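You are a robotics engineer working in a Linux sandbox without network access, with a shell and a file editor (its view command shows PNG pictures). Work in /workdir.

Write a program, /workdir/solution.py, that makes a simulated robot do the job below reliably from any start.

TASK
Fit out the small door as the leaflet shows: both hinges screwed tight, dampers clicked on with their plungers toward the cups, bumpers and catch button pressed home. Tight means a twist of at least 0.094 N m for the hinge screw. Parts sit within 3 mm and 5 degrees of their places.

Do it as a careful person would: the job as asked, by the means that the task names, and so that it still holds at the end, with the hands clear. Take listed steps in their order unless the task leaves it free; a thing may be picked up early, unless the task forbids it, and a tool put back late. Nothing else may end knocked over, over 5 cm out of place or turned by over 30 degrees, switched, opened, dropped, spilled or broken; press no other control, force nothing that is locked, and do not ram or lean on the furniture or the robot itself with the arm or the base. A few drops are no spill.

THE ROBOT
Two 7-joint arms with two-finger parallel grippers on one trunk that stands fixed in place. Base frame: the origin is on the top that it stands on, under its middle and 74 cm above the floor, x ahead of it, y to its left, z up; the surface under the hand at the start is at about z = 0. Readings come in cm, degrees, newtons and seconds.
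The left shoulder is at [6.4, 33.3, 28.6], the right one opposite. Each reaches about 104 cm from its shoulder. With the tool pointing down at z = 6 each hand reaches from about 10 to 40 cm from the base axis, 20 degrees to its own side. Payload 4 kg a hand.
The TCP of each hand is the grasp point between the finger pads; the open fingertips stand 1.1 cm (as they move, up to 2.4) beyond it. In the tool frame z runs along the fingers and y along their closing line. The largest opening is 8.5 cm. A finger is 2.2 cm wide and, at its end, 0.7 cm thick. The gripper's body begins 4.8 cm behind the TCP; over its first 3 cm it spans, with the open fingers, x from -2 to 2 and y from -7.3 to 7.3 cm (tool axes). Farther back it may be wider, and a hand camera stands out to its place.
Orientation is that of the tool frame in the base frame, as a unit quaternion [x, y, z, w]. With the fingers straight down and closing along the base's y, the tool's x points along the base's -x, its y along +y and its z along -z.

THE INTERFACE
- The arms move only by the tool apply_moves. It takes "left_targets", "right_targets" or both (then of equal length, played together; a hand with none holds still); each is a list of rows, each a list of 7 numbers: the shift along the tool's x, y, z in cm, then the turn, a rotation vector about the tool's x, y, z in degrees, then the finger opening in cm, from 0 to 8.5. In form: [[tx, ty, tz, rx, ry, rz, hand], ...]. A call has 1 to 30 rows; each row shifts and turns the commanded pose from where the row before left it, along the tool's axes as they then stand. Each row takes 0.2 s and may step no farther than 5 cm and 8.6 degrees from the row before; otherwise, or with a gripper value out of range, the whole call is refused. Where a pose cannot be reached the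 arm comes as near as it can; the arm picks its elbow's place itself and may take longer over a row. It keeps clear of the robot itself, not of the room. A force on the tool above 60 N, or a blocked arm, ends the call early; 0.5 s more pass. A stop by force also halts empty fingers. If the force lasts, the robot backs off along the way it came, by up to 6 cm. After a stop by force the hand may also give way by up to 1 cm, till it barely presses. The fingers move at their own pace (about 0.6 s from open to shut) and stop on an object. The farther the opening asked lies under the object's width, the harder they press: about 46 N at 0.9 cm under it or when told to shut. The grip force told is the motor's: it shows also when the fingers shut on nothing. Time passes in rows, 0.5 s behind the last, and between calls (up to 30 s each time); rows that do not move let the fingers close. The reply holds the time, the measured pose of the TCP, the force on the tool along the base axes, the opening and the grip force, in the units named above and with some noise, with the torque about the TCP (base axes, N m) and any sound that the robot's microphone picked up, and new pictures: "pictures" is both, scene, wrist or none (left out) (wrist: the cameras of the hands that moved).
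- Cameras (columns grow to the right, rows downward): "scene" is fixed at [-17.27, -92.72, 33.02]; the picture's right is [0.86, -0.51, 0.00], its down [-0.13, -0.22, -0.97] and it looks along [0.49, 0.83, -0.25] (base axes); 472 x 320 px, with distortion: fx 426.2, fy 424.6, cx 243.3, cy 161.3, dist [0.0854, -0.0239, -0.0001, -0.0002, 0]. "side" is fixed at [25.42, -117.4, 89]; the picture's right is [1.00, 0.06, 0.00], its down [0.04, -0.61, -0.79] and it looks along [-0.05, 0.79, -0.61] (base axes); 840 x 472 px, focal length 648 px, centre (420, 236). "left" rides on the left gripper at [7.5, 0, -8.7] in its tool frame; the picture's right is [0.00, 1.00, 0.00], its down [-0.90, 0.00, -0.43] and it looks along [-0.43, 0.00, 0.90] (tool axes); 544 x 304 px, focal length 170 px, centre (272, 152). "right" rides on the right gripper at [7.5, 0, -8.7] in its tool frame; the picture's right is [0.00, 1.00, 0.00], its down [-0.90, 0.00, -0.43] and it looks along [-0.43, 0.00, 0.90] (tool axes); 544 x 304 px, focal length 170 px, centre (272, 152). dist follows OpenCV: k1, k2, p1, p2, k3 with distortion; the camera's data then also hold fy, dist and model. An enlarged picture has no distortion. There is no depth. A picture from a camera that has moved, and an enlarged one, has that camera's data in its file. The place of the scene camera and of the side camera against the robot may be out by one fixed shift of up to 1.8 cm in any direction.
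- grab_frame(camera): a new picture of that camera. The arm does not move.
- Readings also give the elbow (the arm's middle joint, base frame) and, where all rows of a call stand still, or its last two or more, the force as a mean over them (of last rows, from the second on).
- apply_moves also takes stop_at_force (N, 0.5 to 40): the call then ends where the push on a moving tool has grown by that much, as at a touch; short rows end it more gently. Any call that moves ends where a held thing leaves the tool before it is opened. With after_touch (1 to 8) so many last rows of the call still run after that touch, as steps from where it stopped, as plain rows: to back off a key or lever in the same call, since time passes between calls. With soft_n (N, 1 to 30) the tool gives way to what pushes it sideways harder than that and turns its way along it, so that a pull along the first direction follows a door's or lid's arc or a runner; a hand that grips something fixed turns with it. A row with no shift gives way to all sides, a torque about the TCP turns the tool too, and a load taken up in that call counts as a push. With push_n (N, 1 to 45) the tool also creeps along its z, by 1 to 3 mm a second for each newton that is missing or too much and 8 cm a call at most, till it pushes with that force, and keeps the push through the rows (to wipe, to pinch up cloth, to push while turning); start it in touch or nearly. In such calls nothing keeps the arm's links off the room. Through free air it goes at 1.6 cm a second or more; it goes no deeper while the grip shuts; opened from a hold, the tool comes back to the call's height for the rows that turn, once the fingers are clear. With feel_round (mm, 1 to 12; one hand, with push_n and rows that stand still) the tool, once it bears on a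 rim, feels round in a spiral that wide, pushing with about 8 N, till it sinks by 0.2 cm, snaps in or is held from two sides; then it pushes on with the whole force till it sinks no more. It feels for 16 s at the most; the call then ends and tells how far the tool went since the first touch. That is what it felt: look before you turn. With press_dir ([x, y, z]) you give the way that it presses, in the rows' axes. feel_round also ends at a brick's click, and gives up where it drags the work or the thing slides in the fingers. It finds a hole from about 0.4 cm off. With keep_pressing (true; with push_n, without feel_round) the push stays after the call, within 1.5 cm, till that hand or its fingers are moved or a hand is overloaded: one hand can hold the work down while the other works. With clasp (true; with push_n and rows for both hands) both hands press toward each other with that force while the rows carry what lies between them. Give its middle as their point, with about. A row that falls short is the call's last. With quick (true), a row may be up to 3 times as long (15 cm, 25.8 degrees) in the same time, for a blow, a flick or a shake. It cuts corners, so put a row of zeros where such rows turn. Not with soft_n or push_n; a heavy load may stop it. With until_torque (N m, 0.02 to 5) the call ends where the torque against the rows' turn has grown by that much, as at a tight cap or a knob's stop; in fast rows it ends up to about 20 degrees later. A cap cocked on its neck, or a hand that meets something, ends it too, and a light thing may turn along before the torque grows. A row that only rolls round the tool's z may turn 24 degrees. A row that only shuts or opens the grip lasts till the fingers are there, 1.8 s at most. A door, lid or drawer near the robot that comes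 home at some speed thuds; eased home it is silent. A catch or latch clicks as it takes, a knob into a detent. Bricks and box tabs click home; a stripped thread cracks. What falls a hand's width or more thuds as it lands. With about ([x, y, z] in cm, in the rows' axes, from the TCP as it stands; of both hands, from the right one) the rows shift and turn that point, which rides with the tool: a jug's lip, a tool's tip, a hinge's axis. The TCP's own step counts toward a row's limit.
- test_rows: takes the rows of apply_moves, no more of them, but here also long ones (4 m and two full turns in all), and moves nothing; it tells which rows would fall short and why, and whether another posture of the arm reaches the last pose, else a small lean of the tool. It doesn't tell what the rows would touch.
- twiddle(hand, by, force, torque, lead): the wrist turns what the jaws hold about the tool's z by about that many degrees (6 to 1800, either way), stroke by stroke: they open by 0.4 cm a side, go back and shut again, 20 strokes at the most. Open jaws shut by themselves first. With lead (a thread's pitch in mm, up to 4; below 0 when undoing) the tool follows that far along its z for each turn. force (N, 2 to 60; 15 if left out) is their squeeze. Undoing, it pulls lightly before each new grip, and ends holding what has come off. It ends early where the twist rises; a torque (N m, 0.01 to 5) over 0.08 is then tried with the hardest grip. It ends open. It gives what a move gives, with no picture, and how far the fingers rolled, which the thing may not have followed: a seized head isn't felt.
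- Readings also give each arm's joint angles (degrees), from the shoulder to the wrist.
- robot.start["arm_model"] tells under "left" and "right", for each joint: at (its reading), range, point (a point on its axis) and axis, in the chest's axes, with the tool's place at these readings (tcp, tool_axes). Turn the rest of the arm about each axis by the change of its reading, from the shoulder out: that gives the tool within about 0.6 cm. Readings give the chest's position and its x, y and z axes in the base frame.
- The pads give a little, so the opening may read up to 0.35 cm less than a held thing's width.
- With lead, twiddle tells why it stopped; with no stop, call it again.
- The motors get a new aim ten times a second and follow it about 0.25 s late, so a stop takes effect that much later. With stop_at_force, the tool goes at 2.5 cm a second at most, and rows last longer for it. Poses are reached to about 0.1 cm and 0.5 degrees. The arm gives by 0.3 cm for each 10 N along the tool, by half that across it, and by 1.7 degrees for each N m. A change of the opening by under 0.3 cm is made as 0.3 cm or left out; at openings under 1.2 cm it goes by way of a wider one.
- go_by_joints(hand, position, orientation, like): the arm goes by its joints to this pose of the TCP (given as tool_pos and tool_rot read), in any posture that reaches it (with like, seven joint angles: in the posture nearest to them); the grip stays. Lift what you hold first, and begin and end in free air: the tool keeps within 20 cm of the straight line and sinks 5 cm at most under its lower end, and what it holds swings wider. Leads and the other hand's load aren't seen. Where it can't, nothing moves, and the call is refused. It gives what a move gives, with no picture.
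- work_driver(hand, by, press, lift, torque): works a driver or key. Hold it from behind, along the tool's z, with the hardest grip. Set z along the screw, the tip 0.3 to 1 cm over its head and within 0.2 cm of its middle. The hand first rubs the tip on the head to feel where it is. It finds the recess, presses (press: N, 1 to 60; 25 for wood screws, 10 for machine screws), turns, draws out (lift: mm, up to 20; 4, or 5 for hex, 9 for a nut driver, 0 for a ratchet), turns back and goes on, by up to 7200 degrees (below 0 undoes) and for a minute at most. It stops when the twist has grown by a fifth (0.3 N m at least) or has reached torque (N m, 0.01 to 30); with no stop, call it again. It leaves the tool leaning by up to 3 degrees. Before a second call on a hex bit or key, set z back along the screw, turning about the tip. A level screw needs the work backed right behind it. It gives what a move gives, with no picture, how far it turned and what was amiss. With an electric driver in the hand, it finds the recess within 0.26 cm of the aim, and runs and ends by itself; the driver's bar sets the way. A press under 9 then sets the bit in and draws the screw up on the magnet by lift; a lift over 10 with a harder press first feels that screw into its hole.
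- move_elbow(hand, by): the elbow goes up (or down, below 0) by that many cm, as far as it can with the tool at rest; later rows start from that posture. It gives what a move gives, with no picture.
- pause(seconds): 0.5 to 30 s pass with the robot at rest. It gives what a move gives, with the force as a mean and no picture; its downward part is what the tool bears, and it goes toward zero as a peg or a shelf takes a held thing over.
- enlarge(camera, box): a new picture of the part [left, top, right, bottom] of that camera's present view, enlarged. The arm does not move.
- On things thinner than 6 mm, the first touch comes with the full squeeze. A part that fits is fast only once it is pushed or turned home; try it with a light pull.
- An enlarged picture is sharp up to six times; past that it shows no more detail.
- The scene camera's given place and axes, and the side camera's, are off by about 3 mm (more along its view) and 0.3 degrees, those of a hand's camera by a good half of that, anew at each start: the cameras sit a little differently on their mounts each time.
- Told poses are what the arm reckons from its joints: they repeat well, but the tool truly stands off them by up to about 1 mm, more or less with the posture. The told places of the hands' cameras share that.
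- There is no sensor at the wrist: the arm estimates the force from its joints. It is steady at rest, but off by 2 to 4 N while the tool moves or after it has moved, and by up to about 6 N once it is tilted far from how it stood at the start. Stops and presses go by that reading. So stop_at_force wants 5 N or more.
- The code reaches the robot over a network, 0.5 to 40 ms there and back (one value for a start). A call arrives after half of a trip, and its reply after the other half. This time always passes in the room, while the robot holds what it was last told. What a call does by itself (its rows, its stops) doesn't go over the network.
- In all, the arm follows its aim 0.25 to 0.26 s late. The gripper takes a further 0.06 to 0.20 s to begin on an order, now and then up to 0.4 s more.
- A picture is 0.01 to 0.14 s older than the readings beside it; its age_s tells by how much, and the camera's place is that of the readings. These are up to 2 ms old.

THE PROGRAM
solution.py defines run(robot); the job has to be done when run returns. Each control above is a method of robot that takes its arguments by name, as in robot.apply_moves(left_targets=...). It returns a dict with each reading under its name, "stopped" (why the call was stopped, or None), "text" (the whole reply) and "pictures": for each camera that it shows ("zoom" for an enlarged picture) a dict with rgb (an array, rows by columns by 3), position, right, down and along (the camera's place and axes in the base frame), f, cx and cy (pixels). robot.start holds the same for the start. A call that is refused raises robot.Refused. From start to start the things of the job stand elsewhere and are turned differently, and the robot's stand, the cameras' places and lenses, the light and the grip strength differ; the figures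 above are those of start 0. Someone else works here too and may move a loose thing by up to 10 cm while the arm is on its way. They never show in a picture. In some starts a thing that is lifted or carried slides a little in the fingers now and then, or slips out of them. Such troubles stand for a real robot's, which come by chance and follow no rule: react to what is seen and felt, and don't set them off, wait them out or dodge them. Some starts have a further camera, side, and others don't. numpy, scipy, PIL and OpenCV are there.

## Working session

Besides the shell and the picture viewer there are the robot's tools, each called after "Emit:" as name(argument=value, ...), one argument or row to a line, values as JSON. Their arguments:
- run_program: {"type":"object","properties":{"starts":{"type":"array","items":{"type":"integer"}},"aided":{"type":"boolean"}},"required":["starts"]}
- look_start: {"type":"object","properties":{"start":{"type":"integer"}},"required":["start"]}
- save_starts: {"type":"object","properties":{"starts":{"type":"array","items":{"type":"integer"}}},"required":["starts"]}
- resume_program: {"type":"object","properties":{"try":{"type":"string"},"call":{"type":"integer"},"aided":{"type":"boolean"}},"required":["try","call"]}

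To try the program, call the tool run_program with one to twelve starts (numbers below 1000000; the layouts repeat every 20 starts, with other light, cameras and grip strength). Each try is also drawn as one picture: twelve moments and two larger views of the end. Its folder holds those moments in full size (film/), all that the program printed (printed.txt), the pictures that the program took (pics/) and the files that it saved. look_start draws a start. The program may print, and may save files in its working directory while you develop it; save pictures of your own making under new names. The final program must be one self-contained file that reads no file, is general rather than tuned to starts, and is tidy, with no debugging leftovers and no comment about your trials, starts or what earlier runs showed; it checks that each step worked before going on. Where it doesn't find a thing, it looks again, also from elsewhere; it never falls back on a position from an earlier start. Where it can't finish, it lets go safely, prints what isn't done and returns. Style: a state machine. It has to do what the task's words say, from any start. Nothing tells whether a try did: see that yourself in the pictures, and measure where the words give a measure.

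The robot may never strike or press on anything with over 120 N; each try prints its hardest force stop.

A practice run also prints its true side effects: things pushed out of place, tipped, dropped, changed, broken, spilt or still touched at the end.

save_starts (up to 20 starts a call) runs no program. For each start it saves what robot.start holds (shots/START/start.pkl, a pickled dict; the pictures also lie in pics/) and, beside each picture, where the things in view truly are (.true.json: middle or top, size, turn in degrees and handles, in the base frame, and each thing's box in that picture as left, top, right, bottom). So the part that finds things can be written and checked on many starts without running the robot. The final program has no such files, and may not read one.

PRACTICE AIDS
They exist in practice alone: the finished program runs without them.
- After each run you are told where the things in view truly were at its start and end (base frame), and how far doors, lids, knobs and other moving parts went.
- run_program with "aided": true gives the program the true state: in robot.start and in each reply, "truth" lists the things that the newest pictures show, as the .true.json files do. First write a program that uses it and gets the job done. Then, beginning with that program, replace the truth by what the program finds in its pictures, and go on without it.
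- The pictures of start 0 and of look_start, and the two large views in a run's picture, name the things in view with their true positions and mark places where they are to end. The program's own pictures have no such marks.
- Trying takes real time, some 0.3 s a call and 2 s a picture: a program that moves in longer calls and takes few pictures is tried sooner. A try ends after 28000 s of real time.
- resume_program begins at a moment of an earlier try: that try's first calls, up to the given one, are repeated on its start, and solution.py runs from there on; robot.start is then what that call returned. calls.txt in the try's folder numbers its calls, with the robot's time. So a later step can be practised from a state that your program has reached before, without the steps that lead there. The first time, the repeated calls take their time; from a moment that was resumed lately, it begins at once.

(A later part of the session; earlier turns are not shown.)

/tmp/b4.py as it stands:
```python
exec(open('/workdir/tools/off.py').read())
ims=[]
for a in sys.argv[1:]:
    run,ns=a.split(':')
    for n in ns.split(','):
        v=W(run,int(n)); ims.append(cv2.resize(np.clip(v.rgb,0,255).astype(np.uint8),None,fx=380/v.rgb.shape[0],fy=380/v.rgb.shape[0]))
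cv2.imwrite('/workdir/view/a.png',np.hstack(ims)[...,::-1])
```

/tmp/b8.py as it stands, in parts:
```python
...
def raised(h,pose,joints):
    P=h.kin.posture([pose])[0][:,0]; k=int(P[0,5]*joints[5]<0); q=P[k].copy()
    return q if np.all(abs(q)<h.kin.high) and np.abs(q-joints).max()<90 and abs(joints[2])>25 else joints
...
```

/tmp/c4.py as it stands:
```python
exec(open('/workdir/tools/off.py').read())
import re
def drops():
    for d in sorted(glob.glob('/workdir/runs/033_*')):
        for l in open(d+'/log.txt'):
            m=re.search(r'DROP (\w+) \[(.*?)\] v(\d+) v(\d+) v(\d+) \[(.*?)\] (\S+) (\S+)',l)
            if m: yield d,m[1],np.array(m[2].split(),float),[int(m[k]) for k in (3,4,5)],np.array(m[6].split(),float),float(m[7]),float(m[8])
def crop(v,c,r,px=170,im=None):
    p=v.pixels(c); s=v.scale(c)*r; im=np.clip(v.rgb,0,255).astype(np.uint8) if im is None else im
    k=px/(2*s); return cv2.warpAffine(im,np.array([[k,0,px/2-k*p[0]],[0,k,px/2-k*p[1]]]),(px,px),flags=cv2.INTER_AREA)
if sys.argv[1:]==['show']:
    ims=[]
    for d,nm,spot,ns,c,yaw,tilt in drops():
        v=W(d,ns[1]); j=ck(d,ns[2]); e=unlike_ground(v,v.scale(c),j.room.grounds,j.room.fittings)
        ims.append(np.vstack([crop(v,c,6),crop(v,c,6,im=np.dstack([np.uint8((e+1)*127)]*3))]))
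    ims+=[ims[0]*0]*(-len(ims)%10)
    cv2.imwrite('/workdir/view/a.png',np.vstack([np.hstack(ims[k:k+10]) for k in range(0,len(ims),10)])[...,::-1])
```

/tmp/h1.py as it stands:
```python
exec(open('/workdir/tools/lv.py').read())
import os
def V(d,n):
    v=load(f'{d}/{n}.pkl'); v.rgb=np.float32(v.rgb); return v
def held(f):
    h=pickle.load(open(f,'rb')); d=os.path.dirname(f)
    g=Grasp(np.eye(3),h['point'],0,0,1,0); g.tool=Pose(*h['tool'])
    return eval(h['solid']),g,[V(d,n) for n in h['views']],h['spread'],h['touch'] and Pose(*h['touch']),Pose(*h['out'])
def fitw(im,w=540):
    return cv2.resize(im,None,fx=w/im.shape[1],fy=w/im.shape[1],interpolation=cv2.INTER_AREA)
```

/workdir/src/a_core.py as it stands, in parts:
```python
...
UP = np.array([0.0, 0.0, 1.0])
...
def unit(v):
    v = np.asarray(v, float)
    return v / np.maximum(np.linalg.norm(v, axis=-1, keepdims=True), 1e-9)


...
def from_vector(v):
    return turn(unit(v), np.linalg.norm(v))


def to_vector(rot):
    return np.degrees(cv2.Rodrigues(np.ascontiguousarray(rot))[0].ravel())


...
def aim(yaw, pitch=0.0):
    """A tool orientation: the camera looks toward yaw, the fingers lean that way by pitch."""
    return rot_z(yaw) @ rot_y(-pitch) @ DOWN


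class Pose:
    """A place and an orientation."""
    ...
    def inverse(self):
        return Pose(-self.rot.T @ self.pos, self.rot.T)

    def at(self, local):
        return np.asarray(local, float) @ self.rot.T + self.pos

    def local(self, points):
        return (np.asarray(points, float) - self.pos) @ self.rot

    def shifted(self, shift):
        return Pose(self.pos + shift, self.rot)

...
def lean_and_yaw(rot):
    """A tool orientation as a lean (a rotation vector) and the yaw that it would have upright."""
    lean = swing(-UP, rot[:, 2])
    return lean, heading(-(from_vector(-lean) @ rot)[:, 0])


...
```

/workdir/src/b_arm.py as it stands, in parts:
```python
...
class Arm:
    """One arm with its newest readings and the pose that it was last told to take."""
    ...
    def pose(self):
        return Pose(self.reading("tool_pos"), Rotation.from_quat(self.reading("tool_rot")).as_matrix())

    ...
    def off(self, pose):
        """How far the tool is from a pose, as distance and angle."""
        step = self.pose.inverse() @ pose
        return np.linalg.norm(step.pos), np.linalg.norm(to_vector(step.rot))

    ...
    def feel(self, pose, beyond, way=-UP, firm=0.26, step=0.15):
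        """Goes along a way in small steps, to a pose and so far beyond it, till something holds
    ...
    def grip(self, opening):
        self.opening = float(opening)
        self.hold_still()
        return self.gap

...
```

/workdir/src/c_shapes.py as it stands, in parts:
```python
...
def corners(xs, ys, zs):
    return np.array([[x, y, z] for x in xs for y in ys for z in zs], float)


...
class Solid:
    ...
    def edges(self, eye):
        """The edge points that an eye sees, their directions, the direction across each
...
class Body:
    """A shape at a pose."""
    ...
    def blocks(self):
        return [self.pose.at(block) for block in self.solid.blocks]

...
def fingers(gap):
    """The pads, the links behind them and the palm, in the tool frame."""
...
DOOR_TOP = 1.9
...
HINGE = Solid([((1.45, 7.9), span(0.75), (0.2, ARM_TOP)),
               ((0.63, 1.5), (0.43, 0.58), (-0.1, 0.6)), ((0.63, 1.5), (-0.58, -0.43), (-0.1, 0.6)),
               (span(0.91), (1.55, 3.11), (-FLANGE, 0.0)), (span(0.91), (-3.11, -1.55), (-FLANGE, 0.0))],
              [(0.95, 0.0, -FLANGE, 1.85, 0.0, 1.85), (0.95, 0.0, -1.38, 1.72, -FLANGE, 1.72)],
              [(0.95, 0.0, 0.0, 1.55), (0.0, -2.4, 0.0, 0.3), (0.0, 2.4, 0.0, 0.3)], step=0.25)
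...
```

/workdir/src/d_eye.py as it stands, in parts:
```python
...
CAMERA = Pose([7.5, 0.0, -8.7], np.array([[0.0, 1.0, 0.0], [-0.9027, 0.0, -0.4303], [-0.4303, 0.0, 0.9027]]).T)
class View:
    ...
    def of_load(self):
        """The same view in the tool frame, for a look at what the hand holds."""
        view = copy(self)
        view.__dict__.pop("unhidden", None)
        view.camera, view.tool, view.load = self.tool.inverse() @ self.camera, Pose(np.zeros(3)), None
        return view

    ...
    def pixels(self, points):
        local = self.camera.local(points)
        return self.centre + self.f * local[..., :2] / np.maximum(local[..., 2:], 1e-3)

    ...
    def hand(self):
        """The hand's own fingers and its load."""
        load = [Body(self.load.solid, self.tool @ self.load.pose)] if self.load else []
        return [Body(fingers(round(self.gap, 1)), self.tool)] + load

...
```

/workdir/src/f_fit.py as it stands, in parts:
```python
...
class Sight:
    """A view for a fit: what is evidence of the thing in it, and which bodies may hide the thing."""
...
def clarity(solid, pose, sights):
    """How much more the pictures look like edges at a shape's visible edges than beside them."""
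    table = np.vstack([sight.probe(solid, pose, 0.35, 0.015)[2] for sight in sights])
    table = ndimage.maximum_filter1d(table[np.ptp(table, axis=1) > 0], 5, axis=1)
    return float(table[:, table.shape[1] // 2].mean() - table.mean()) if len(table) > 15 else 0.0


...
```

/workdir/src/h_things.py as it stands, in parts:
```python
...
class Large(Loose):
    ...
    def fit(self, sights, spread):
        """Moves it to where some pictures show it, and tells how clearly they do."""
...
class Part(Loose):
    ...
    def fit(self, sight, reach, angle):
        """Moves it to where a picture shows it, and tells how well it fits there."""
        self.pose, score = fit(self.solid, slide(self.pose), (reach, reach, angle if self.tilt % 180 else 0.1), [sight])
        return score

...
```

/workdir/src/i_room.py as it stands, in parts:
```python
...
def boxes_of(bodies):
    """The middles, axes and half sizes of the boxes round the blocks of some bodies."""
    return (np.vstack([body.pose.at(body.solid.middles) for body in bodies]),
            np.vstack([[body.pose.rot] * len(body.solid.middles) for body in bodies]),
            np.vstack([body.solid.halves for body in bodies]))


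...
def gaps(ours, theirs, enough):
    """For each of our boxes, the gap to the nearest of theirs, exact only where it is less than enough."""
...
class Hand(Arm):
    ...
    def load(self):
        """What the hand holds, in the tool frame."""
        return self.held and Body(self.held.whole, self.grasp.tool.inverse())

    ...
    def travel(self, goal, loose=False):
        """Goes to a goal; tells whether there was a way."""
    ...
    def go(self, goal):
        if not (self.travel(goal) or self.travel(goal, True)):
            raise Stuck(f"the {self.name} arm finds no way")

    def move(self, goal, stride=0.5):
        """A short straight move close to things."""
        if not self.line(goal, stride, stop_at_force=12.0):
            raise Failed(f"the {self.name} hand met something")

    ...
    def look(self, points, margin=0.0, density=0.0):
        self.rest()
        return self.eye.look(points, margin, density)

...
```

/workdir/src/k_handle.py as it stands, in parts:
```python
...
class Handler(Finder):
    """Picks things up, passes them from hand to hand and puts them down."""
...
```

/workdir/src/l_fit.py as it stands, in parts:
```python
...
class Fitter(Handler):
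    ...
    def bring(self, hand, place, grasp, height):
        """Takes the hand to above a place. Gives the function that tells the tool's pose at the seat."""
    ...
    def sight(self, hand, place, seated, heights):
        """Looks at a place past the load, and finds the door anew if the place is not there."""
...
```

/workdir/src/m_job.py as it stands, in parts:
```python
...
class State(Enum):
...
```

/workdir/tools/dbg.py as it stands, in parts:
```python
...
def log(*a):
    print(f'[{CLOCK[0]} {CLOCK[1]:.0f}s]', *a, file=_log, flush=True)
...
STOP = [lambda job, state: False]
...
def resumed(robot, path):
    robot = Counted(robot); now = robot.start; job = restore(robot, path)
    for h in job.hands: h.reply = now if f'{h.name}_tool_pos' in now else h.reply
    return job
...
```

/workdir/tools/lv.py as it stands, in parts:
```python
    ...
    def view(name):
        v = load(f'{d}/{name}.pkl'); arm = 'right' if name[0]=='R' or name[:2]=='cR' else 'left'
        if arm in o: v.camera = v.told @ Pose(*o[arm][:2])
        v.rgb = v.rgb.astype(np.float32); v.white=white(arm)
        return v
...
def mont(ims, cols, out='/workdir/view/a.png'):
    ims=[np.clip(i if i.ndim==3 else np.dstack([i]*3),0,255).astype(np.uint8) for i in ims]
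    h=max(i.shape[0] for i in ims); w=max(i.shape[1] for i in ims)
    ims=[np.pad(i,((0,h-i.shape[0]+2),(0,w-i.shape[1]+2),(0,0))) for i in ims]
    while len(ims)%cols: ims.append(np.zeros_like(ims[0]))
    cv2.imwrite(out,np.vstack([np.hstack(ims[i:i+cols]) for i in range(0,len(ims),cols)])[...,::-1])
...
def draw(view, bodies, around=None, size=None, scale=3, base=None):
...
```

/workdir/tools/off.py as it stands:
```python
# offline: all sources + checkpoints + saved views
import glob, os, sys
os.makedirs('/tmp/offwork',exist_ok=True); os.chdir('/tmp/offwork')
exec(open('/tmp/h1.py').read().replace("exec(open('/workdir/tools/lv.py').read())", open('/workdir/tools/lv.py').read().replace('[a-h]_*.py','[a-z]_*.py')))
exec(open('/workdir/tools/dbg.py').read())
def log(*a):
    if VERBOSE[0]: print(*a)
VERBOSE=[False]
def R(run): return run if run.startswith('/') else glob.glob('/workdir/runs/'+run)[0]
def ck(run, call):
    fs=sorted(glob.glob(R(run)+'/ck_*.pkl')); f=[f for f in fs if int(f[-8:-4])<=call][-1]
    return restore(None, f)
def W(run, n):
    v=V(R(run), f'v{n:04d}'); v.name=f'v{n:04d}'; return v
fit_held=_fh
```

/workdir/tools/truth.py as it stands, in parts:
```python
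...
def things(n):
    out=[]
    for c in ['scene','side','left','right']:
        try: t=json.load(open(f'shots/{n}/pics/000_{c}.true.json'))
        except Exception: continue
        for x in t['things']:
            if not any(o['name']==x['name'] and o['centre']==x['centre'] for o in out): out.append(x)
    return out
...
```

```bash
cd /workdir; W=220 tools/lg 034_start60 382 413 | cut -c1-200;  W=220 tools/lg 034_start60 230 316 | grep -c feel; W=220 tools/lg 034_start60 230 316 | cut -c1-150 | sed -n '1,5p;$p'; python3 /tmp/b4.py 034_start60:387,412
```

```text
[382 451s] lifted gap 0.92
[382 451s] STATE FIT screw 1
[387 454s] = fit_seated_hinge (v0387 [ 38.8 -15.44 2.15]y-0.6t0.0 ) -> ([ 39. -15.27 2.15]y-0.4t0.0 0.44)
[397 461s] feel right [ 37.46 -17.03 5.29] -> 0.02 | (1,-4,-12;0) (3,5,-7;0) (4,4,7;6) (4,4,22;8) (5,4,-2;3)
[400 463s] = held (v0387 v0399) shift [-0.03 0. 0.03] turn [-1.36 2.65 0.01] score 0.16
[408 470s] feel right [ 39.47 -16.94 5.26] -> 0.10 | (5,-6,-13;0) (-3,0,-7;0) (1,2,2;4) (1,3,16;6) (1,3,-2;4)
[412 473s] = fit_standing (. [ 38.98 -17.67 3.35]y-0.4t0.0 v0412) -> ([ 38.61 -17.42 3.35]y-0.4t0.0 0.07)
[412 473s] TROUBLE the screw does not stand in its hole
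[412 473s] STATE SEEK screw 1
9
[230 314s] = held (v0225 v0230) shift [ 0. -0.06 -0.03] turn [-0.72 -0.01 0.27] score 0.38
[239 322s] feel left [ 42.44 -15.73 4.88] -> 1.27 | (-4,-1,4;0) (-1,1,13;3) (1,-0,26;5) (1,-0,40;8) (-1,2,-3;1)
[247 327s] feel left [ 42.55 -15.69 4.88] -> 1.31 | (6,-1,1;1) (1,2,15;3) (1,1,29;7) (1,0,44;8) (-1,1,-3;2)
[255 333s] feel left [ 42.47 -15.61 4.88] -> 1.31 | (2,-6,-0;1) (4,-2,14;3) (4,-2,29;6) (4,-2,44;7) (-2,-1,-3;1)
[269 343s] feel left [ 42.35 -15.65 4.88] -> 0.36 | (-1,-2,-0;2) (-0,-1,12;5) (1,-2,26;7) (3,-2,36;8) (2,-1,-1;4)
[316 379s] > pick (left hinge@[41.35 13.6 2.4 ]y179.8t3.7 Fw1.5c0.0) lean [-0. -4. 0.] yaw 180 spare [2.]
```

View /workdir/view/a.png

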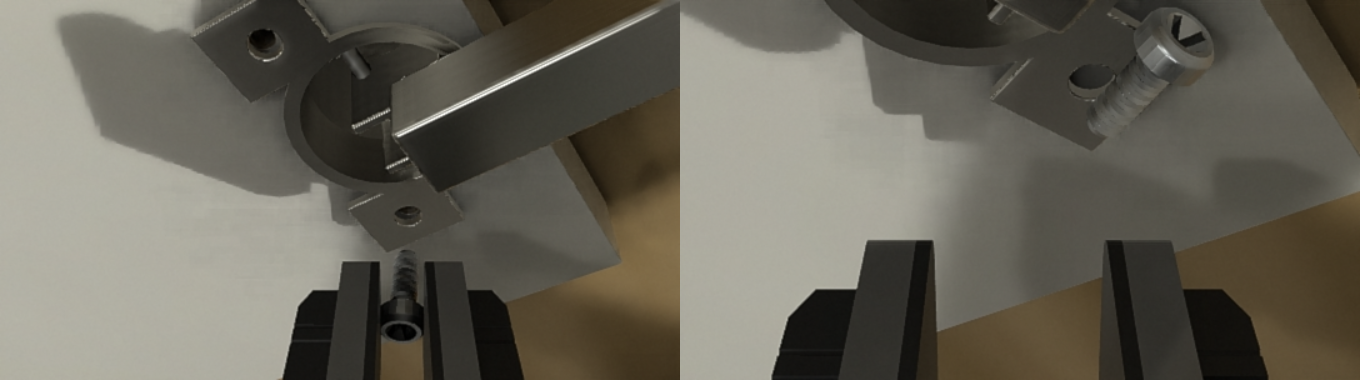

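```bash
cd /workdir; cat > /tmp/d1.py <<'EOF'
exec(open('/tmp/c4.py').read().split("if sys.argv")[0])
j=ck('034_start60',412); h=j.things['fitted hinge 1']
ims=[]
for n in (399,412):
    v=W('034_start60',n); print(v.tool.pos, lean_and_yaw(v.tool.rot), v.gap)
    im=np.clip(v.rgb,0,255).astype(np.uint8).copy(); k=420/im.shape[0]; im=cv2.resize(im,None,fx=k,fy=k)
    for q in v.pixels(h.pose.at(HINGE.edges(h.pose.local(v.camera.pos))[0]))*k: cv2.circle(im,(int(q[0]),int(q[1])),1,(255,0,0),-1)
    ims.append(im)
T=v.tool.raised(-2.0)
for g in (0.9,1.8): print(g, gaps(boxes_of([Body(fingers(g),T)]),boxes_of([h]),4.0))
for k in (0,1,2,3): print(h.pose.local(T.at(fingers(1.8).blocks[k]))[1::2].round(2).tolist())
cv2.imwrite('/workdir/view/a.png',np.hstack(ims)[...,::-1])
EOF
python3 /tmp/d1.py; sed -n 400,412p runs/034_start60/calls.txt | tr '\n' ';'
```

```text
[ 37.5  -16.88   5.29] (array([-17.36,  10.4 ,   0.  ]), -120.62997829860201) 0.92
[ 39.51 -16.81   7.27] (array([-18.92,  12.83,   0.  ]), -120.89058693112065) 1.77
0.9 [0.49 0.47 1.13 1.09 2.03 1.96 3.59 3.5  4.  ]
1.8 [0.51 0.48 1.15 1.1  2.04 1.97 3.61 3.51 4.  ]
[[-1.28, -2.73, 1.37], [-1.92, -2.34, 1.38], [-0.26, -0.97, 0.51], [-0.9, -0.59, 0.53]]
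[[0.27, -3.64, 1.33], [0.92, -4.03, 1.31], [1.29, -1.89, 0.47], [1.94, -2.27, 0.46]]
[[-1.62, -1.95, 1.77], [-2.31, -1.54, 1.79], [-0.88, -0.68, 1.15], [-1.57, -0.27, 1.17]]
[[1.13, -3.59, 1.7], [1.82, -3.99, 1.68], [1.87, -2.31, 1.08], [2.56, -2.72, 1.06]]
400 463.3 s apply_moves;401 464.9 s apply_moves;402 465.6 s apply_moves;403 466.3 s apply_moves;404 467.0 s apply_moves;405 467.7 s apply_moves;406 468.4 s apply_moves;407 469.1 s apply_moves;408 469.8 s apply_moves;409 470.7 s apply_moves;410 472.0 s apply_moves;411 473.0 s pause;412 473.0 s enlarge;
```

View /workdir/view/a.png

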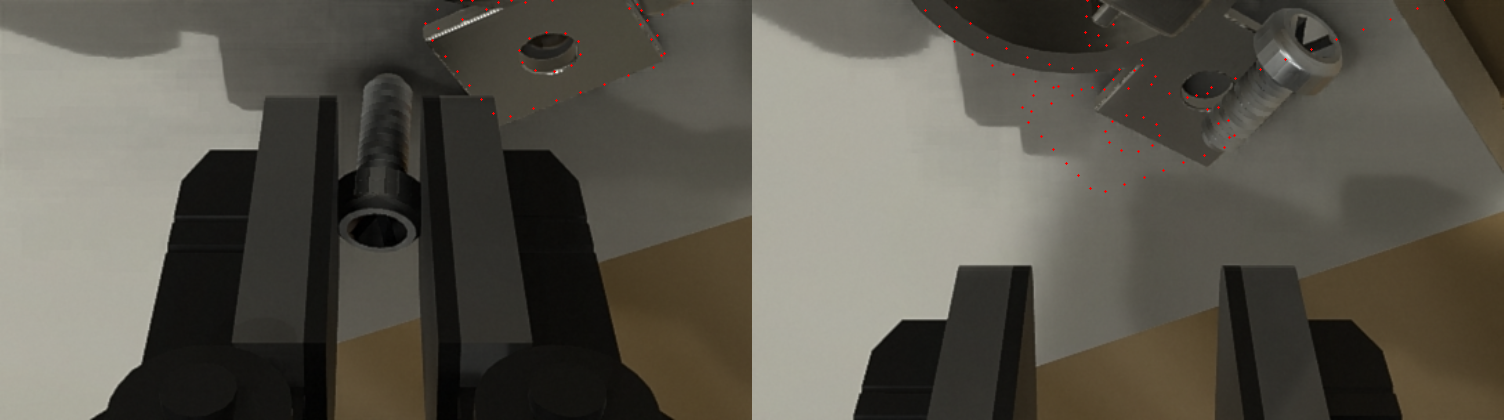

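```bash
cd /workdir; cat > tools/e19.py <<'EOF'
def snap(hand, tag):
    v = hand.look(hand.goal.at((0,0,3.2)), 3.0); log('  snap', tag, v.name, hand.pose.pos, hand.force, hand.gap)
_f0 = Arm.feel
def _f1(self, pose, beyond, *a, **k):
    if beyond == 0.2: snap(self, 'above')
    return _f0(self, pose, beyond, *a, **k)
Arm.feel = _f1
def _lg(self, hand):
    snap(hand, 'down'); lift = hand.held.lift
    hand.grip(hand.grasp.opening); hand.held = hand.grasp = None
    snap(hand, 'open'); hand.move(hand.goal.raised(lift))
Handler.let_go = _lg
def run(robot):
    job = resumed(robot, '/workdir/runs/034_start60/ck_0382.pkl')
    STOP[0] = lambda job, state: state not in (State.CHOOSE, State.FIT)
    job.run(State.CHOOSE)
EOF
tools/mk tools/e19.py; ls runs/034_start60/ck_03*
```

```text
runs/034_start60/ck_0316.pkl
runs/034_start60/ck_0332.pkl
runs/034_start60/ck_0361.pkl
runs/034_start60/ck_0382.pkl
```

Emit:
resume_program(
  try="034_start60",
  call=382,
)

```text
start 60: the program ran to its end; ended at 484 s after 49 calls; force stops 0; side effects: dr screw1 is still touched; picture: runs/035_start60/film.png
truly, at the start (base frame, cm): small door middle [30.7, -7.3, 1.0], turned 90.0 degrees; soft-close hinge middle [37.8, 22.1, 2.4], turned -90.0 degrees; soft-close hinge middle [37.8, 13.7, 2.4], turned -90.0 degrees; clip-on damper middle [27.8, 22.1, 3.7], turned -90.0 degrees; clip-on damper middle [27.8, 13.7, 3.7], turned -90.0 degrees; hinge screw middle [21.0, -51.3, 0.3], turned 180.0 degrees; hinge screw middle [16.1, -40.6, 0.3], turned 175.0 degrees; hinge screw middle [17.2, -44.6, 0.3], turned 119.0 degrees; push-in bumper middle [28.1, -47.3, 0.6], turned 173.0 degrees; catch button middle [28.8, -42.5, 2.3], turned -90.0 degrees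; cross screwdriver middle [41.0, -46.0, 10.1], turned -104.0 degrees; electric cross screwdriver middle [42.9, -37.7, 15.9], turned -104.0 degrees; door leaflet middle [61.7, -15.9, 13.3], turned -88.0 degrees; way bar (green end pushed in: it drives in; red: o middle [42.4, -37.5, 10.8], slid to 0.5 (shut -0.5, open 0.5); tool block middle [42.0, -41.7, 3.5], turned -104.0 degrees; electric cross screwdriver shaft middle [43.0, -37.6, 5.5], turned to 0.0 degrees (shut 0.0, open 360.0)
truly, at the end (base frame, cm): small door middle [30.7, -7.1, 1.0], turned 91.0 degrees; soft-close hinge middle [42.5, -15.6, 2.1], turned 89.0 degrees; soft-close hinge middle [42.2, 1.5, 2.1], turned 90.0 degrees; clip-on damper middle [27.8, 22.1, 3.7], turned -90.0 degrees; clip-on damper middle [27.8, 13.7, 3.7], turned -90.0 degrees; hinge screw middle [37.1, -17.9, 3.6], turned -91.0 degrees; hinge screw middle [21.0, -51.3, 0.3], turned 180.0 degrees; hinge screw middle [16.1, -40.6, 0.3], turned 175.0 degrees; hinge screw middle [17.2, -44.6, 0.3], turned 119.0 degrees; push-in bumper middle [28.1, -47.3, 0.6], turned 173.0 degrees; catch button middle [28.8, -42.5, 2.3], turned -90.0 degrees; electric cross screwdriver shaft middle [43.0, -37.6, 5.5], turned to 0.0 degrees (shut 0.0, open 360.0); way bar (green end pushed in: it drives in; red: o middle [42.4, -37.5, 10.8], slid to 0.5 (shut -0.5, open 0.5); door leaflet middle [61.7, -15.9, 13.3], turned -88.0 degrees; electric cross screwdriver middle [42.9, -37.7, 15.9], turned -104.0 degrees; screw board middle [26.0, -37.5, 1.1], turned -90.0 degrees
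truly, parts that move: way bar (green end pushed in: it drives in; red: o slides from -5 (shut) to 5 (open) mm: 5 at the start, 5 to 5 on the way, 5 at the end; electric cross screwdriver shaft turns from 0 (shut) to 360 (open) degrees: 0 at the start, 0 to 0 on the way, 0 at the end
fit: the screw does not sit in the hand as it should
fit: the screw does not sit in the hand as it should
Not done: screw 1, screw 2, screw 3, screw 4, damper 1, damper 2, bumper 1, bumper 2, catch button 1
```

```bash
cd /workdir; W=220 tools/lg 035_start60 | cut -c1-200; ls runs/035_start60/v*.png
```

```text
[382 451s] STATE FIT screw 1
[387 454s] = fit_seated_hinge (v0387 [ 38.8 -15.44 2.15]y-0.6t0.0 ) -> ([ 39. -15.28 2.15]y-0.3t0.0 0.44)
[397 462s] feel right [ 37.47 -17.05 5.29] -> 0.01 | (2,2,-9;0) (1,-0,-9;0) (1,1,6;5) (2,2,21;8) (2,2,-2;3)
[400 464s] = held (v0387 v0399) shift [-0.02 -0. 0.01] turn [-0.92 4.21 0. ] score 0.16
[410 470s] feel right [ 37.58 -16.93 5.23] -> 0.02 | (3,4,-6;0) (1,-0,-7;0) (2,2,7;3) (2,1,22;8) (2,-0,-1;3)
[413 472s] = held (v0399 v0412) shift [-0.06 -0. 0.04] turn [ 0.24 -7.59 -0. ] score 0.06
[413 472s] TROUBLE the screw does not sit in the hand as it should
[413 472s] STATE FIT screw 1
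[418 475s] = fit_seated_hinge (v0418 [ 39. -15.28 2.15]y-0.3t0.0 ) -> ([ 39.01 -15.26 2.15]y-0.5t0.0 0.43)
[428 482s] feel right [ 37.58 -16.91 5.23] -> -0.03 | (1,4,-12;1) (2,7,-12;1) (3,8,2;3) (4,8,17;8) (4,6,-1;4)
[431 484s] = held (v0418 v0430) shift [ 0.03 -0. -0.06] turn [-0.33 -3.72 0.01] score 0.09
[431 484s] TROUBLE the screw does not sit in the hand as it should
[431 484s] STATE SET_DOWN screw 1
runs/035_start60/v0387.png
runs/035_start60/v0399.png
runs/035_start60/v0412.png
runs/035_start60/v0418.png
runs/035_start60/v0430.png
```

```bash
cd /workdir; cat /tmp/hv.py | head -30; grep -n "def of_load" -A14 src/d_eye.py; for r in runs/034_start6[16] runs/034_start74; do W=200 tools/lg ${r#runs/} | grep "= held" | awk '{printf "%s/%s ", $1, $NF}'; echo; done
```

```text
exec(open('/workdir/tools/off.py').read())
ims=[]
for a in sys.argv[1:]:
    run,n=a.split(':'); solid,g,vs,spread,touch,out=held(f'{R(run)}/held{int(n):04d}.pkl')
    tool,score=fit_held(solid,g,vs,spread,touch); print(a,score,tool.inverse().pos-g.tool.inverse().pos,to_vector(tool.rot.T@g.tool.rot))
    for v in vs:
        v=v.of_load(); c=tool.inverse().at(solid.corners.mean(0)); r=np.ptp(solid.corners,axis=0).max()*0.8
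        ims+=[draw(v,[],c,r,260),draw(v,[Body(solid,tool.inverse())],c,r,260)]
mont(ims,4 if len(ims)<12 else 6)
20:    def of_load(self):
21-        """The same view in the tool frame, for a look at what the hand holds."""
22-        view = copy(self)
23-        view.__dict__.pop("unhidden", None)
24-        view.camera, view.tool, view.load = self.tool.inverse() @ self.camera, Pose(np.zeros(3)), None
25-        return view
26-
27-    def balanced(self, white):
28-        """The same view with another colour taken for white."""
29-        self.white = white
30-        self.__dict__.pop("tones", None)
31-        return self
32-
33-    def pixels(self, points):
34-        local = self.camera.local(points)
[212/0.39 [258/0.42 [389/0.26 [507/0.28 [611/0.28 [724/0.28 [890/0.58 [932/0.48 [1042/0.30 [1178/0.37 [1313/0.45 
[231/0.39 [275/0.39 [501/0.26 [607/0.30 [712/0.23 
[205/0.41 [250/0.40 [407/0.20 [523/0.23 [635/0.22 [749/0.24 [914/0.54 [956/0.43 [1099/0.29 
```

```bash
cd /workdir; cat > /tmp/hv2.py <<'EOF'
exec(open('/workdir/tools/off.py').read())
ims=[]
for a in sys.argv[1:]:
    run,n=a.split(':'); solid,g,vs,spread,touch,out=held(f'{R(run)}/held{int(n):04d}.pkl')
    tool,score=fit_held(solid,g,vs,spread,touch); print(a,round(score,2),tool.inverse().pos-g.tool.inverse().pos,to_vector(tool.rot.T@g.tool.rot))
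    v=vs[-1].of_load(); c=tool.inverse().at(solid.corners.mean(0)); r=np.ptp(solid.corners,axis=0).max()*0.85
    ims+=[draw(v,[Body(solid,tool.inverse())],c,r,370)]
mont(ims,4)
EOF
python3 /tmp/hv2.py 034_start60:400 035_start60:400 035_start60:413 035_start60:431 031_start17:312 031_start17:427 034_start61:389 034_start74:407
```

```text
034_start60:400 0.16 [-0.03  0.    0.03] [-1.36  2.65  0.01]
035_start60:400 0.16 [-0.02 -0.    0.01] [-0.92  4.21  0.  ]
035_start60:413 0.06 [-0.06 -0.    0.04] [ 0.24 -7.59 -0.  ]
035_start60:431 0.09 [ 0.03 -0.   -0.06] [-0.33 -3.72  0.01]
031_start17:312 0.13 [-0.04 -0.02  0.05] [-2.34  0.91 -0.01]
031_start17:427 0.22 [ 0.08 -0.04 -0.06] [ 2.61  0.07 -0.  ]
034_start61:389 0.26 [-0.03  0.01  0.02] [-2.94 -2.   -0.  ]
034_start74:407 0.2 [-0.06 -0.03 -0.01] [-0.79 -0.27 -0.05]
```

View /workdir/view/a.png

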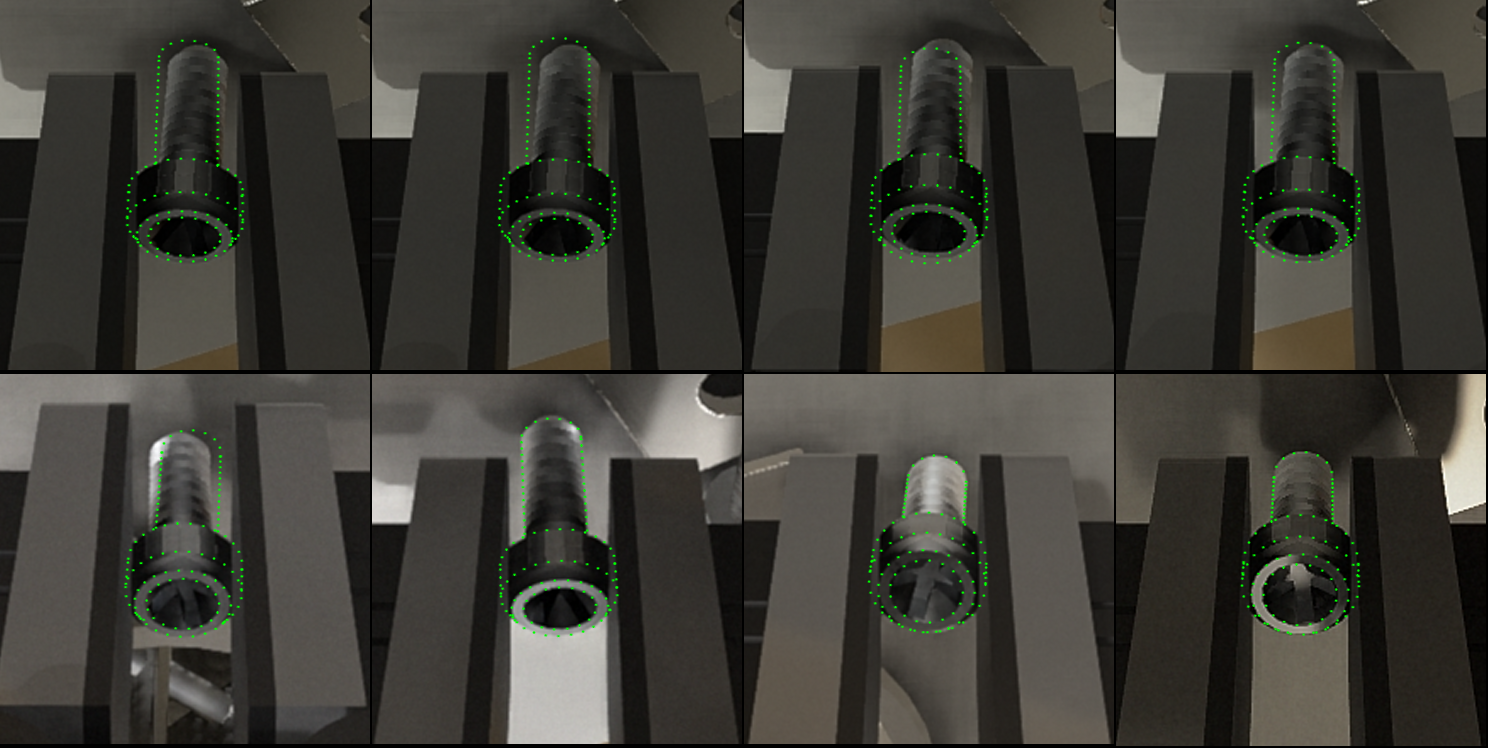

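```bash
cd /workdir; cat > /tmp/d3.py <<'EOF'
exec(open('/workdir/tools/off.py').read())
def held2(solid, grasp, views, spread, touch, roll):
    hold = grasp.tool.inverse(); pivot = hold.at(grasp.point)
    def place(x):
        rot = from_vector(x[3:]+(roll,0,0))
        pose = Pose(pivot + x[:3] + rot @ (hold.pos - pivot), rot @ hold.rot)
        return pose.shifted((DOOR_TOP - (touch @ pose).at(solid.corners)[:, 2].min()) * UP @ touch.rot)
    sights = [Sight(view.of_load()) for view in views]
    pose, s = fit(solid, place, spread, sights, 0.01)
    return pose, s, [clarity(solid, pose, [x]) for x in sights]
ims=[]
for a in sys.argv[1:]:
    run,n=a.split(':'); solid,g,vs,spread,touch,out=held(f'{R(run)}/held{int(n):04d}.pkl'); print(a); Rs=[]
    for roll in (-8,-4,0,4,8):
        p,s,c=held2(solid,g,vs,(0.3,0.08,0.01,2,8,0.1),touch,roll); Rs.append((s,p))
        print('  ',roll,p.at((0,0,-1.45))[:2],f'y{p.pos[1]:.2f}',to_vector(p.rot@g.tool.rot)[:2],f'{s:.3f}',np.array(c))
    p=max(Rs,key=lambda r:r[0])[1]
    for v in vs: ims+=[draw(v.of_load(),[Body(solid,p)],p.at(solid.corners.mean(0)),1.5,330)]
mont(ims,4)
EOF
python3 /tmp/d3.py 034_start60:400 031_start17:312
```

```text
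034_start60:400
   -8 [0.55 0.24] y0.04 [-8.49  4.09] 0.415 [0.18 0.25]
   -4 [0.51 0.04] y-0.00 [-1.94  2.77] 0.385 [0.17 0.15]
   0 [0.5  0.03] y0.00 [-1.14  2.95] 0.381 [0.16 0.15]
   4 [ 0.61 -0.19] y-0.05 [6.09 6.08] 0.372 [0.23 0.22]
   8 [ 0.64 -0.24] y-0.05 [8.33 7.82] 0.390 [0.24 0.23]
031_start17:312
   -8 [-0.01  0.21] y0.02 [-7.93  5.94] 0.384 [0.17 0.16]
   -4 [-0.17  0.05] y-0.02 [-2.64  1.16] 0.475 [0.2  0.06]
   0 [-0.23 -0.07] y-0.04 [ 1.17 -0.22] 0.488 [0.15 0.19]
   4 [-0.22 -0.07] y-0.03 [ 1.42 -0.25] 0.496 [0.16 0.18]
   8 [-0.23 -0.29] y-0.07 [ 8.48 -0.68] 0.365 [0.12 0.13]
```

View /workdir/view/a.png

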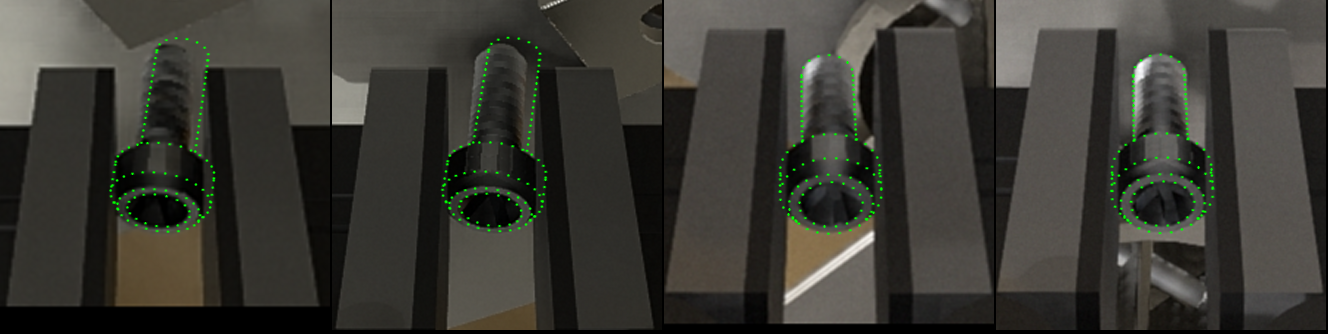

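```bash
cd /workdir; cat > tools/e19.py <<'EOF'
def snap(hand, tag):
    v = hand.look(hand.goal.at((0,0,3.0)), 2.2); log('  snap', tag, v.name, hand.pose.pos, hand.force, hand.gap); return v
def run(robot):
    job = resumed(robot, '/workdir/runs/034_start60/ck_0382.pkl')
    hand = job.right; place = job.place; door = job.things['door'].pose
    tip = hand.load.pose.at((0,0,-1.0))
    for tag, spot in (('table', np.array([22.0,-24.0,0.0])), ('door', door.pos)):
        for yaw in (180, 120, 240):
            rot = aim(yaw, -20); line = rot @ unit(tip - CAMERA.pos)
            if hand.travel(Pose(spot - 12*line - rot @ tip, rot)): snap(hand, f'{tag} {yaw}')
    seated = job.bring(hand, place, hand.grasp, 2.0)
    job.sight(hand, place, seated, (1.3, 2.2, 3.5))
    tap = seated().shifted(-1.9 * np.array([1.0,0,0]))
    hand.go(tap.raised(1.4)); hand.move(tap.raised(0.7), 0.35); hand.feel(tap, 0.8); touch = hand.touch
    snap(hand, 'tap'); hand.move(hand.goal.raised(0.9))
    pose = seated(); pose = pose.raised(touch.pos[2] - pose.pos[2])
    log('axes', pose.rot[:,0], pose.rot[:,1])
    ey = unit(pose.rot[:,1]*(1,1,0)); ex = np.cross(ey, -UP)
    for a, b in ((0,-0.1),(0,-0.2),(0,-0.3),(0,0),(0,0.1),(0.1,-0.1),(0.2,-0.1),(-0.1,-0.1),(-0.2,-0.1),(0,-0.1)):
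        p = pose.shifted(a*ex + b*ey)
        hand.move(p.raised(0.75)); s = hand.feel(p, 0.5); v = snap(hand, f'{a} {b} {s}')
        hand.move(hand.goal.raised(0.8))
EOF
tools/mk tools/e19.py
```

```text
(no output)
```

Emit:
resume_program(
  try="034_start60",
  call=382,
)

```text
start 60: the program ran to its end; ended at 564 s after 145 calls; force stops 0; side effects: dr screw1 is still touched; picture: runs/036_start60/film.png
truly, at the start (base frame, cm): small door middle [30.7, -7.3, 1.0], turned 90.0 degrees; soft-close hinge middle [37.8, 22.1, 2.4], turned -90.0 degrees; soft-close hinge middle [37.8, 13.7, 2.4], turned -90.0 degrees; clip-on damper middle [27.8, 22.1, 3.7], turned -90.0 degrees; clip-on damper middle [27.8, 13.7, 3.7], turned -90.0 degrees; hinge screw middle [21.0, -51.3, 0.3], turned 180.0 degrees; hinge screw middle [16.1, -40.6, 0.3], turned 175.0 degrees; hinge screw middle [17.2, -44.6, 0.3], turned 119.0 degrees; push-in bumper middle [28.1, -47.3, 0.6], turned 173.0 degrees; catch button middle [28.8, -42.5, 2.3], turned -90.0 degrees; cross screwdriver middle [41.0, -46.0, 10.1], turned -104.0 degrees; electric cross screwdriver middle [42.9, -37.7, 15.9], turned -104.0 degrees; door leaflet middle [61.7, -15.9, 13.3], turned -88.0 degrees; way bar (green end pushed in: it drives in; red: o middle [42.4, -37.5, 10.8], slid to 0.5 (shut -0.5, open 0.5); tool block middle [42.0, -41.7, 3.5], turned -104.0 degrees; electric cross screwdriver shaft middle [43.0, -37.6, 5.5], turned to 0.0 degrees (shut 0.0, open 360.0)
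truly, at the end (base frame, cm): small door middle [30.6, -7.0, 1.3], turned 91.0 degrees; soft-close hinge middle [42.4, -15.4, 2.6], turned 90.0 degrees; soft-close hinge middle [42.2, 1.6, 2.2], turned 90.0 degrees; clip-on damper middle [27.8, 22.1, 3.7], turned -90.0 degrees; clip-on damper middle [27.8, 13.7, 3.7], turned -90.0 degrees; hinge screw middle [38.9, -17.8, 3.3], turned -98.0 degrees; hinge screw middle [21.0, -51.3, 0.3], turned 180.0 degrees; hinge screw middle [16.1, -40.6, 0.3], turned 175.0 degrees; hinge screw middle [17.2, -44.6, 0.3], turned 119.0 degrees; push-in bumper middle [28.1, -47.3, 0.6], turned 173.0 degrees; catch button middle [28.8, -42.5, 2.3], turned -90.0 degrees; electric cross screwdriver shaft middle [43.0, -37.6, 5.5], turned to 0.0 degrees (shut 0.0, open 360.0); way bar (green end pushed in: it drives in; red: o middle [42.4, -37.5, 10.8], slid to 0.5 (shut -0.5, open 0.5); door leaflet middle [61.7, -15.9, 13.3], turned -88.0 degrees; electric cross screwdriver middle [42.9, -37.7, 15.9], turned -104.0 degrees; screw board middle [26.0, -37.5, 1.1], turned -90.0 degrees
truly, parts that move: way bar (green end pushed in: it drives in; red: o slides from -5 (shut) to 5 (open) mm: 5 at the start, 5 to 5 on the way, 5 at the end; electric cross screwdriver shaft turns from 0 (shut) to 360 (open) degrees: 0 at the start, 0 to 0 on the way, 0 at the end
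```

```bash
cd /workdir; W=220 tools/lg 036_start60 | cut -c1-170; python3 - <<'EOF'
import cv2,glob,numpy as np
fs=sorted(glob.glob('/workdir/runs/036_start60/v*.png')); ims=[]
for f in fs:
    im=cv2.imread(f); h,w=im.shape[:2]; im=im[:,max(0,w//2-int(h*.42)):w//2+int(h*.42)]; im=cv2.resize(im,(245,290)); cv2.putText(im,f[-8:-4],(3,14),0,0.5,(0,255,0)); ims.append(im)
ims+=[ims[0]*0]*(-len(ims)%6)
cv2.imwrite('/workdir/view/a.png',np.vstack([np.hstack(ims[k:k+6]) for k in range(0,len(ims),6)]))
EOF
```

```text
[386 459s] snap table 120 v0386 [ 22.52 -24.87 14.39] [ 0.1 -1.8 -0.3] 0.92
[390 464s] snap door 180 v0390 [31.7 -7.1 16.24] [-0.1 0.5 -0.8] 0.92
[394 467s] snap door 120 v0394 [31.1 -8.07 16.29] [ 0.1 -0.2 0.9] 0.92
[398 474s] snap door 240 v0398 [31.16 -6.2 16.26] [-0.2 -0.4 1.1] 0.92
[403 478s] = fit_seated_hinge (v0403 [ 38.8 -15.44 2.15]y-0.6t0.0 ) -> ([ 39.02 -15.3 2.15]y-0.6t0.0 0.47)
[413 485s] feel right [ 37.47 -17.06 5.29] -> -0.01 | (2,1,-2;1) (3,1,-10;0) (4,2,4;3) (4,1,19;6) (4,1,-2;4)
[415 486s] snap tap v0415 [ 37.51 -17.04 5.28] [ 0.6 -0.7 3.7] 0.92
[416 487s] axes [ 0.48 0.81 -0.34] [ 0.86 -0.51 -0. ]
[424 494s] feel right [ 39.29 -17.01 5.28] -> 0.20 | (-2,-1,-4;2) (-1,1,2;4) (0,2,14;6) (0,2,28;9) (0,2,-1;4)
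[426 495s] snap 0 -0.1 0.20000000000000018 v0426 [ 39.29 -16.99 5.49] [0.3 0. 4.4] 0.92
[434 500s] feel right [ 39.2 -16.96 5.28] -> 0.22 | (2,-4,-6;1) (-0,-2,-2;1) (4,-1,3;5) (4,-1,16;7) (1,1,-2;4)
[436 501s] snap 0 -0.2 0.21999999999999975 v0436 [ 39.2 -16.94 5.52] [0.4 0.4 2.3] 0.92
[445 508s] feel right [ 39.12 -16.91 5.28] -> 0.19 | (-1,1,-3;1) (-5,-3,1;3) (-4,-3,14;5) (-4,-2,27;11) (-4,-2,-1;3)
[447 509s] snap 0 -0.3 0.1899999999999995 v0447 [ 39.08 -16.93 5.48] [-0.7 0. 3.4] 0.92
[456 516s] feel right [ 39.37 -17.06 5.28] -> 0.20 | (2,4,-2;1) (2,1,2;2) (2,-1,14;6) (2,-1,28;8) (2,-1,-2;4)
[458 516s] snap 0 0 0.20000000000000018 v0458 [ 39.39 -17.07 5.48] [-0.3 1.3 3.9] 0.92
[466 522s] feel right [ 39.46 -17.11 5.28] -> 0.24 | (-3,2,-2;1) (2,1,-3;1) (4,3,8;3) (3,3,18;6) (-3,-2,-4;3)
[468 523s] snap 0 0.1 0.23999999999999932 v0468 [ 39.44 -17.14 5.51] [-0.7 2. 2.8] 0.92
[476 529s] feel right [ 39.34 -16.92 5.28] -> 0.21 | (0,0,-4;2) (2,1,-2;2) (1,5,4;3) (0,4,15;7) (-3,-6,1;3)
[478 530s] snap 0.1 -0.1 0.20999999999999996 v0478 [ 39.31 -16.98 5.53] [-0.6 0.5 3. ] 0.92
[487 537s] feel right [ 39.39 -16.84 5.28] -> 0.20 | (-1,1,-5;1) (1,3,3;2) (1,4,14;6) (1,4,28;8) (1,4,-2;4)
[489 538s] snap 0.2 -0.1 0.20000000000000018 v0489 [ 39.4 -16.8 5.48] [-1.1 1.2 3.5] 0.92
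[500 546s] feel right [ 39.24 -17.1 5.28] -> -0.03 | (1,2,0;-1) (2,2,5;1) (2,2,19;4) (2,3,33;6) (2,2,-2;-1)
[502 547s] snap -0.1 -0.1 -0.03000000000000025 v0502 [ 39.26 -17.08 5.25] [-1. 0.4 -0.7] 0.92
[512 554s] feel right [ 39.19 -17.18 5.28] -> -0.05 | (0,-3,-19;-6) (1,-3,-10;-2) (1,-2,4;2) (1,-2,17;5) (1,-2,-2;0)
[514 555s] snap -0.2 -0.1 -0.04999999999999982 v0514 [ 39.2 -17.2 5.23] [-0.6 -0.7 0.3] 0.88
[524 562s] feel right [ 39.29 -17.01 5.28] -> -0.05 | (-1,-3,-20;-6) (-1,-3,-10;-5) (-1,-2,3;2) (0,-2,17;4) (-1,-2,-2;-0)
[526 563s] snap 0 -0.1 -0.04999999999999982 v0526 [ 39.28 -17.03 5.23] [-1.1 0.2 -0.5] 0.88
```

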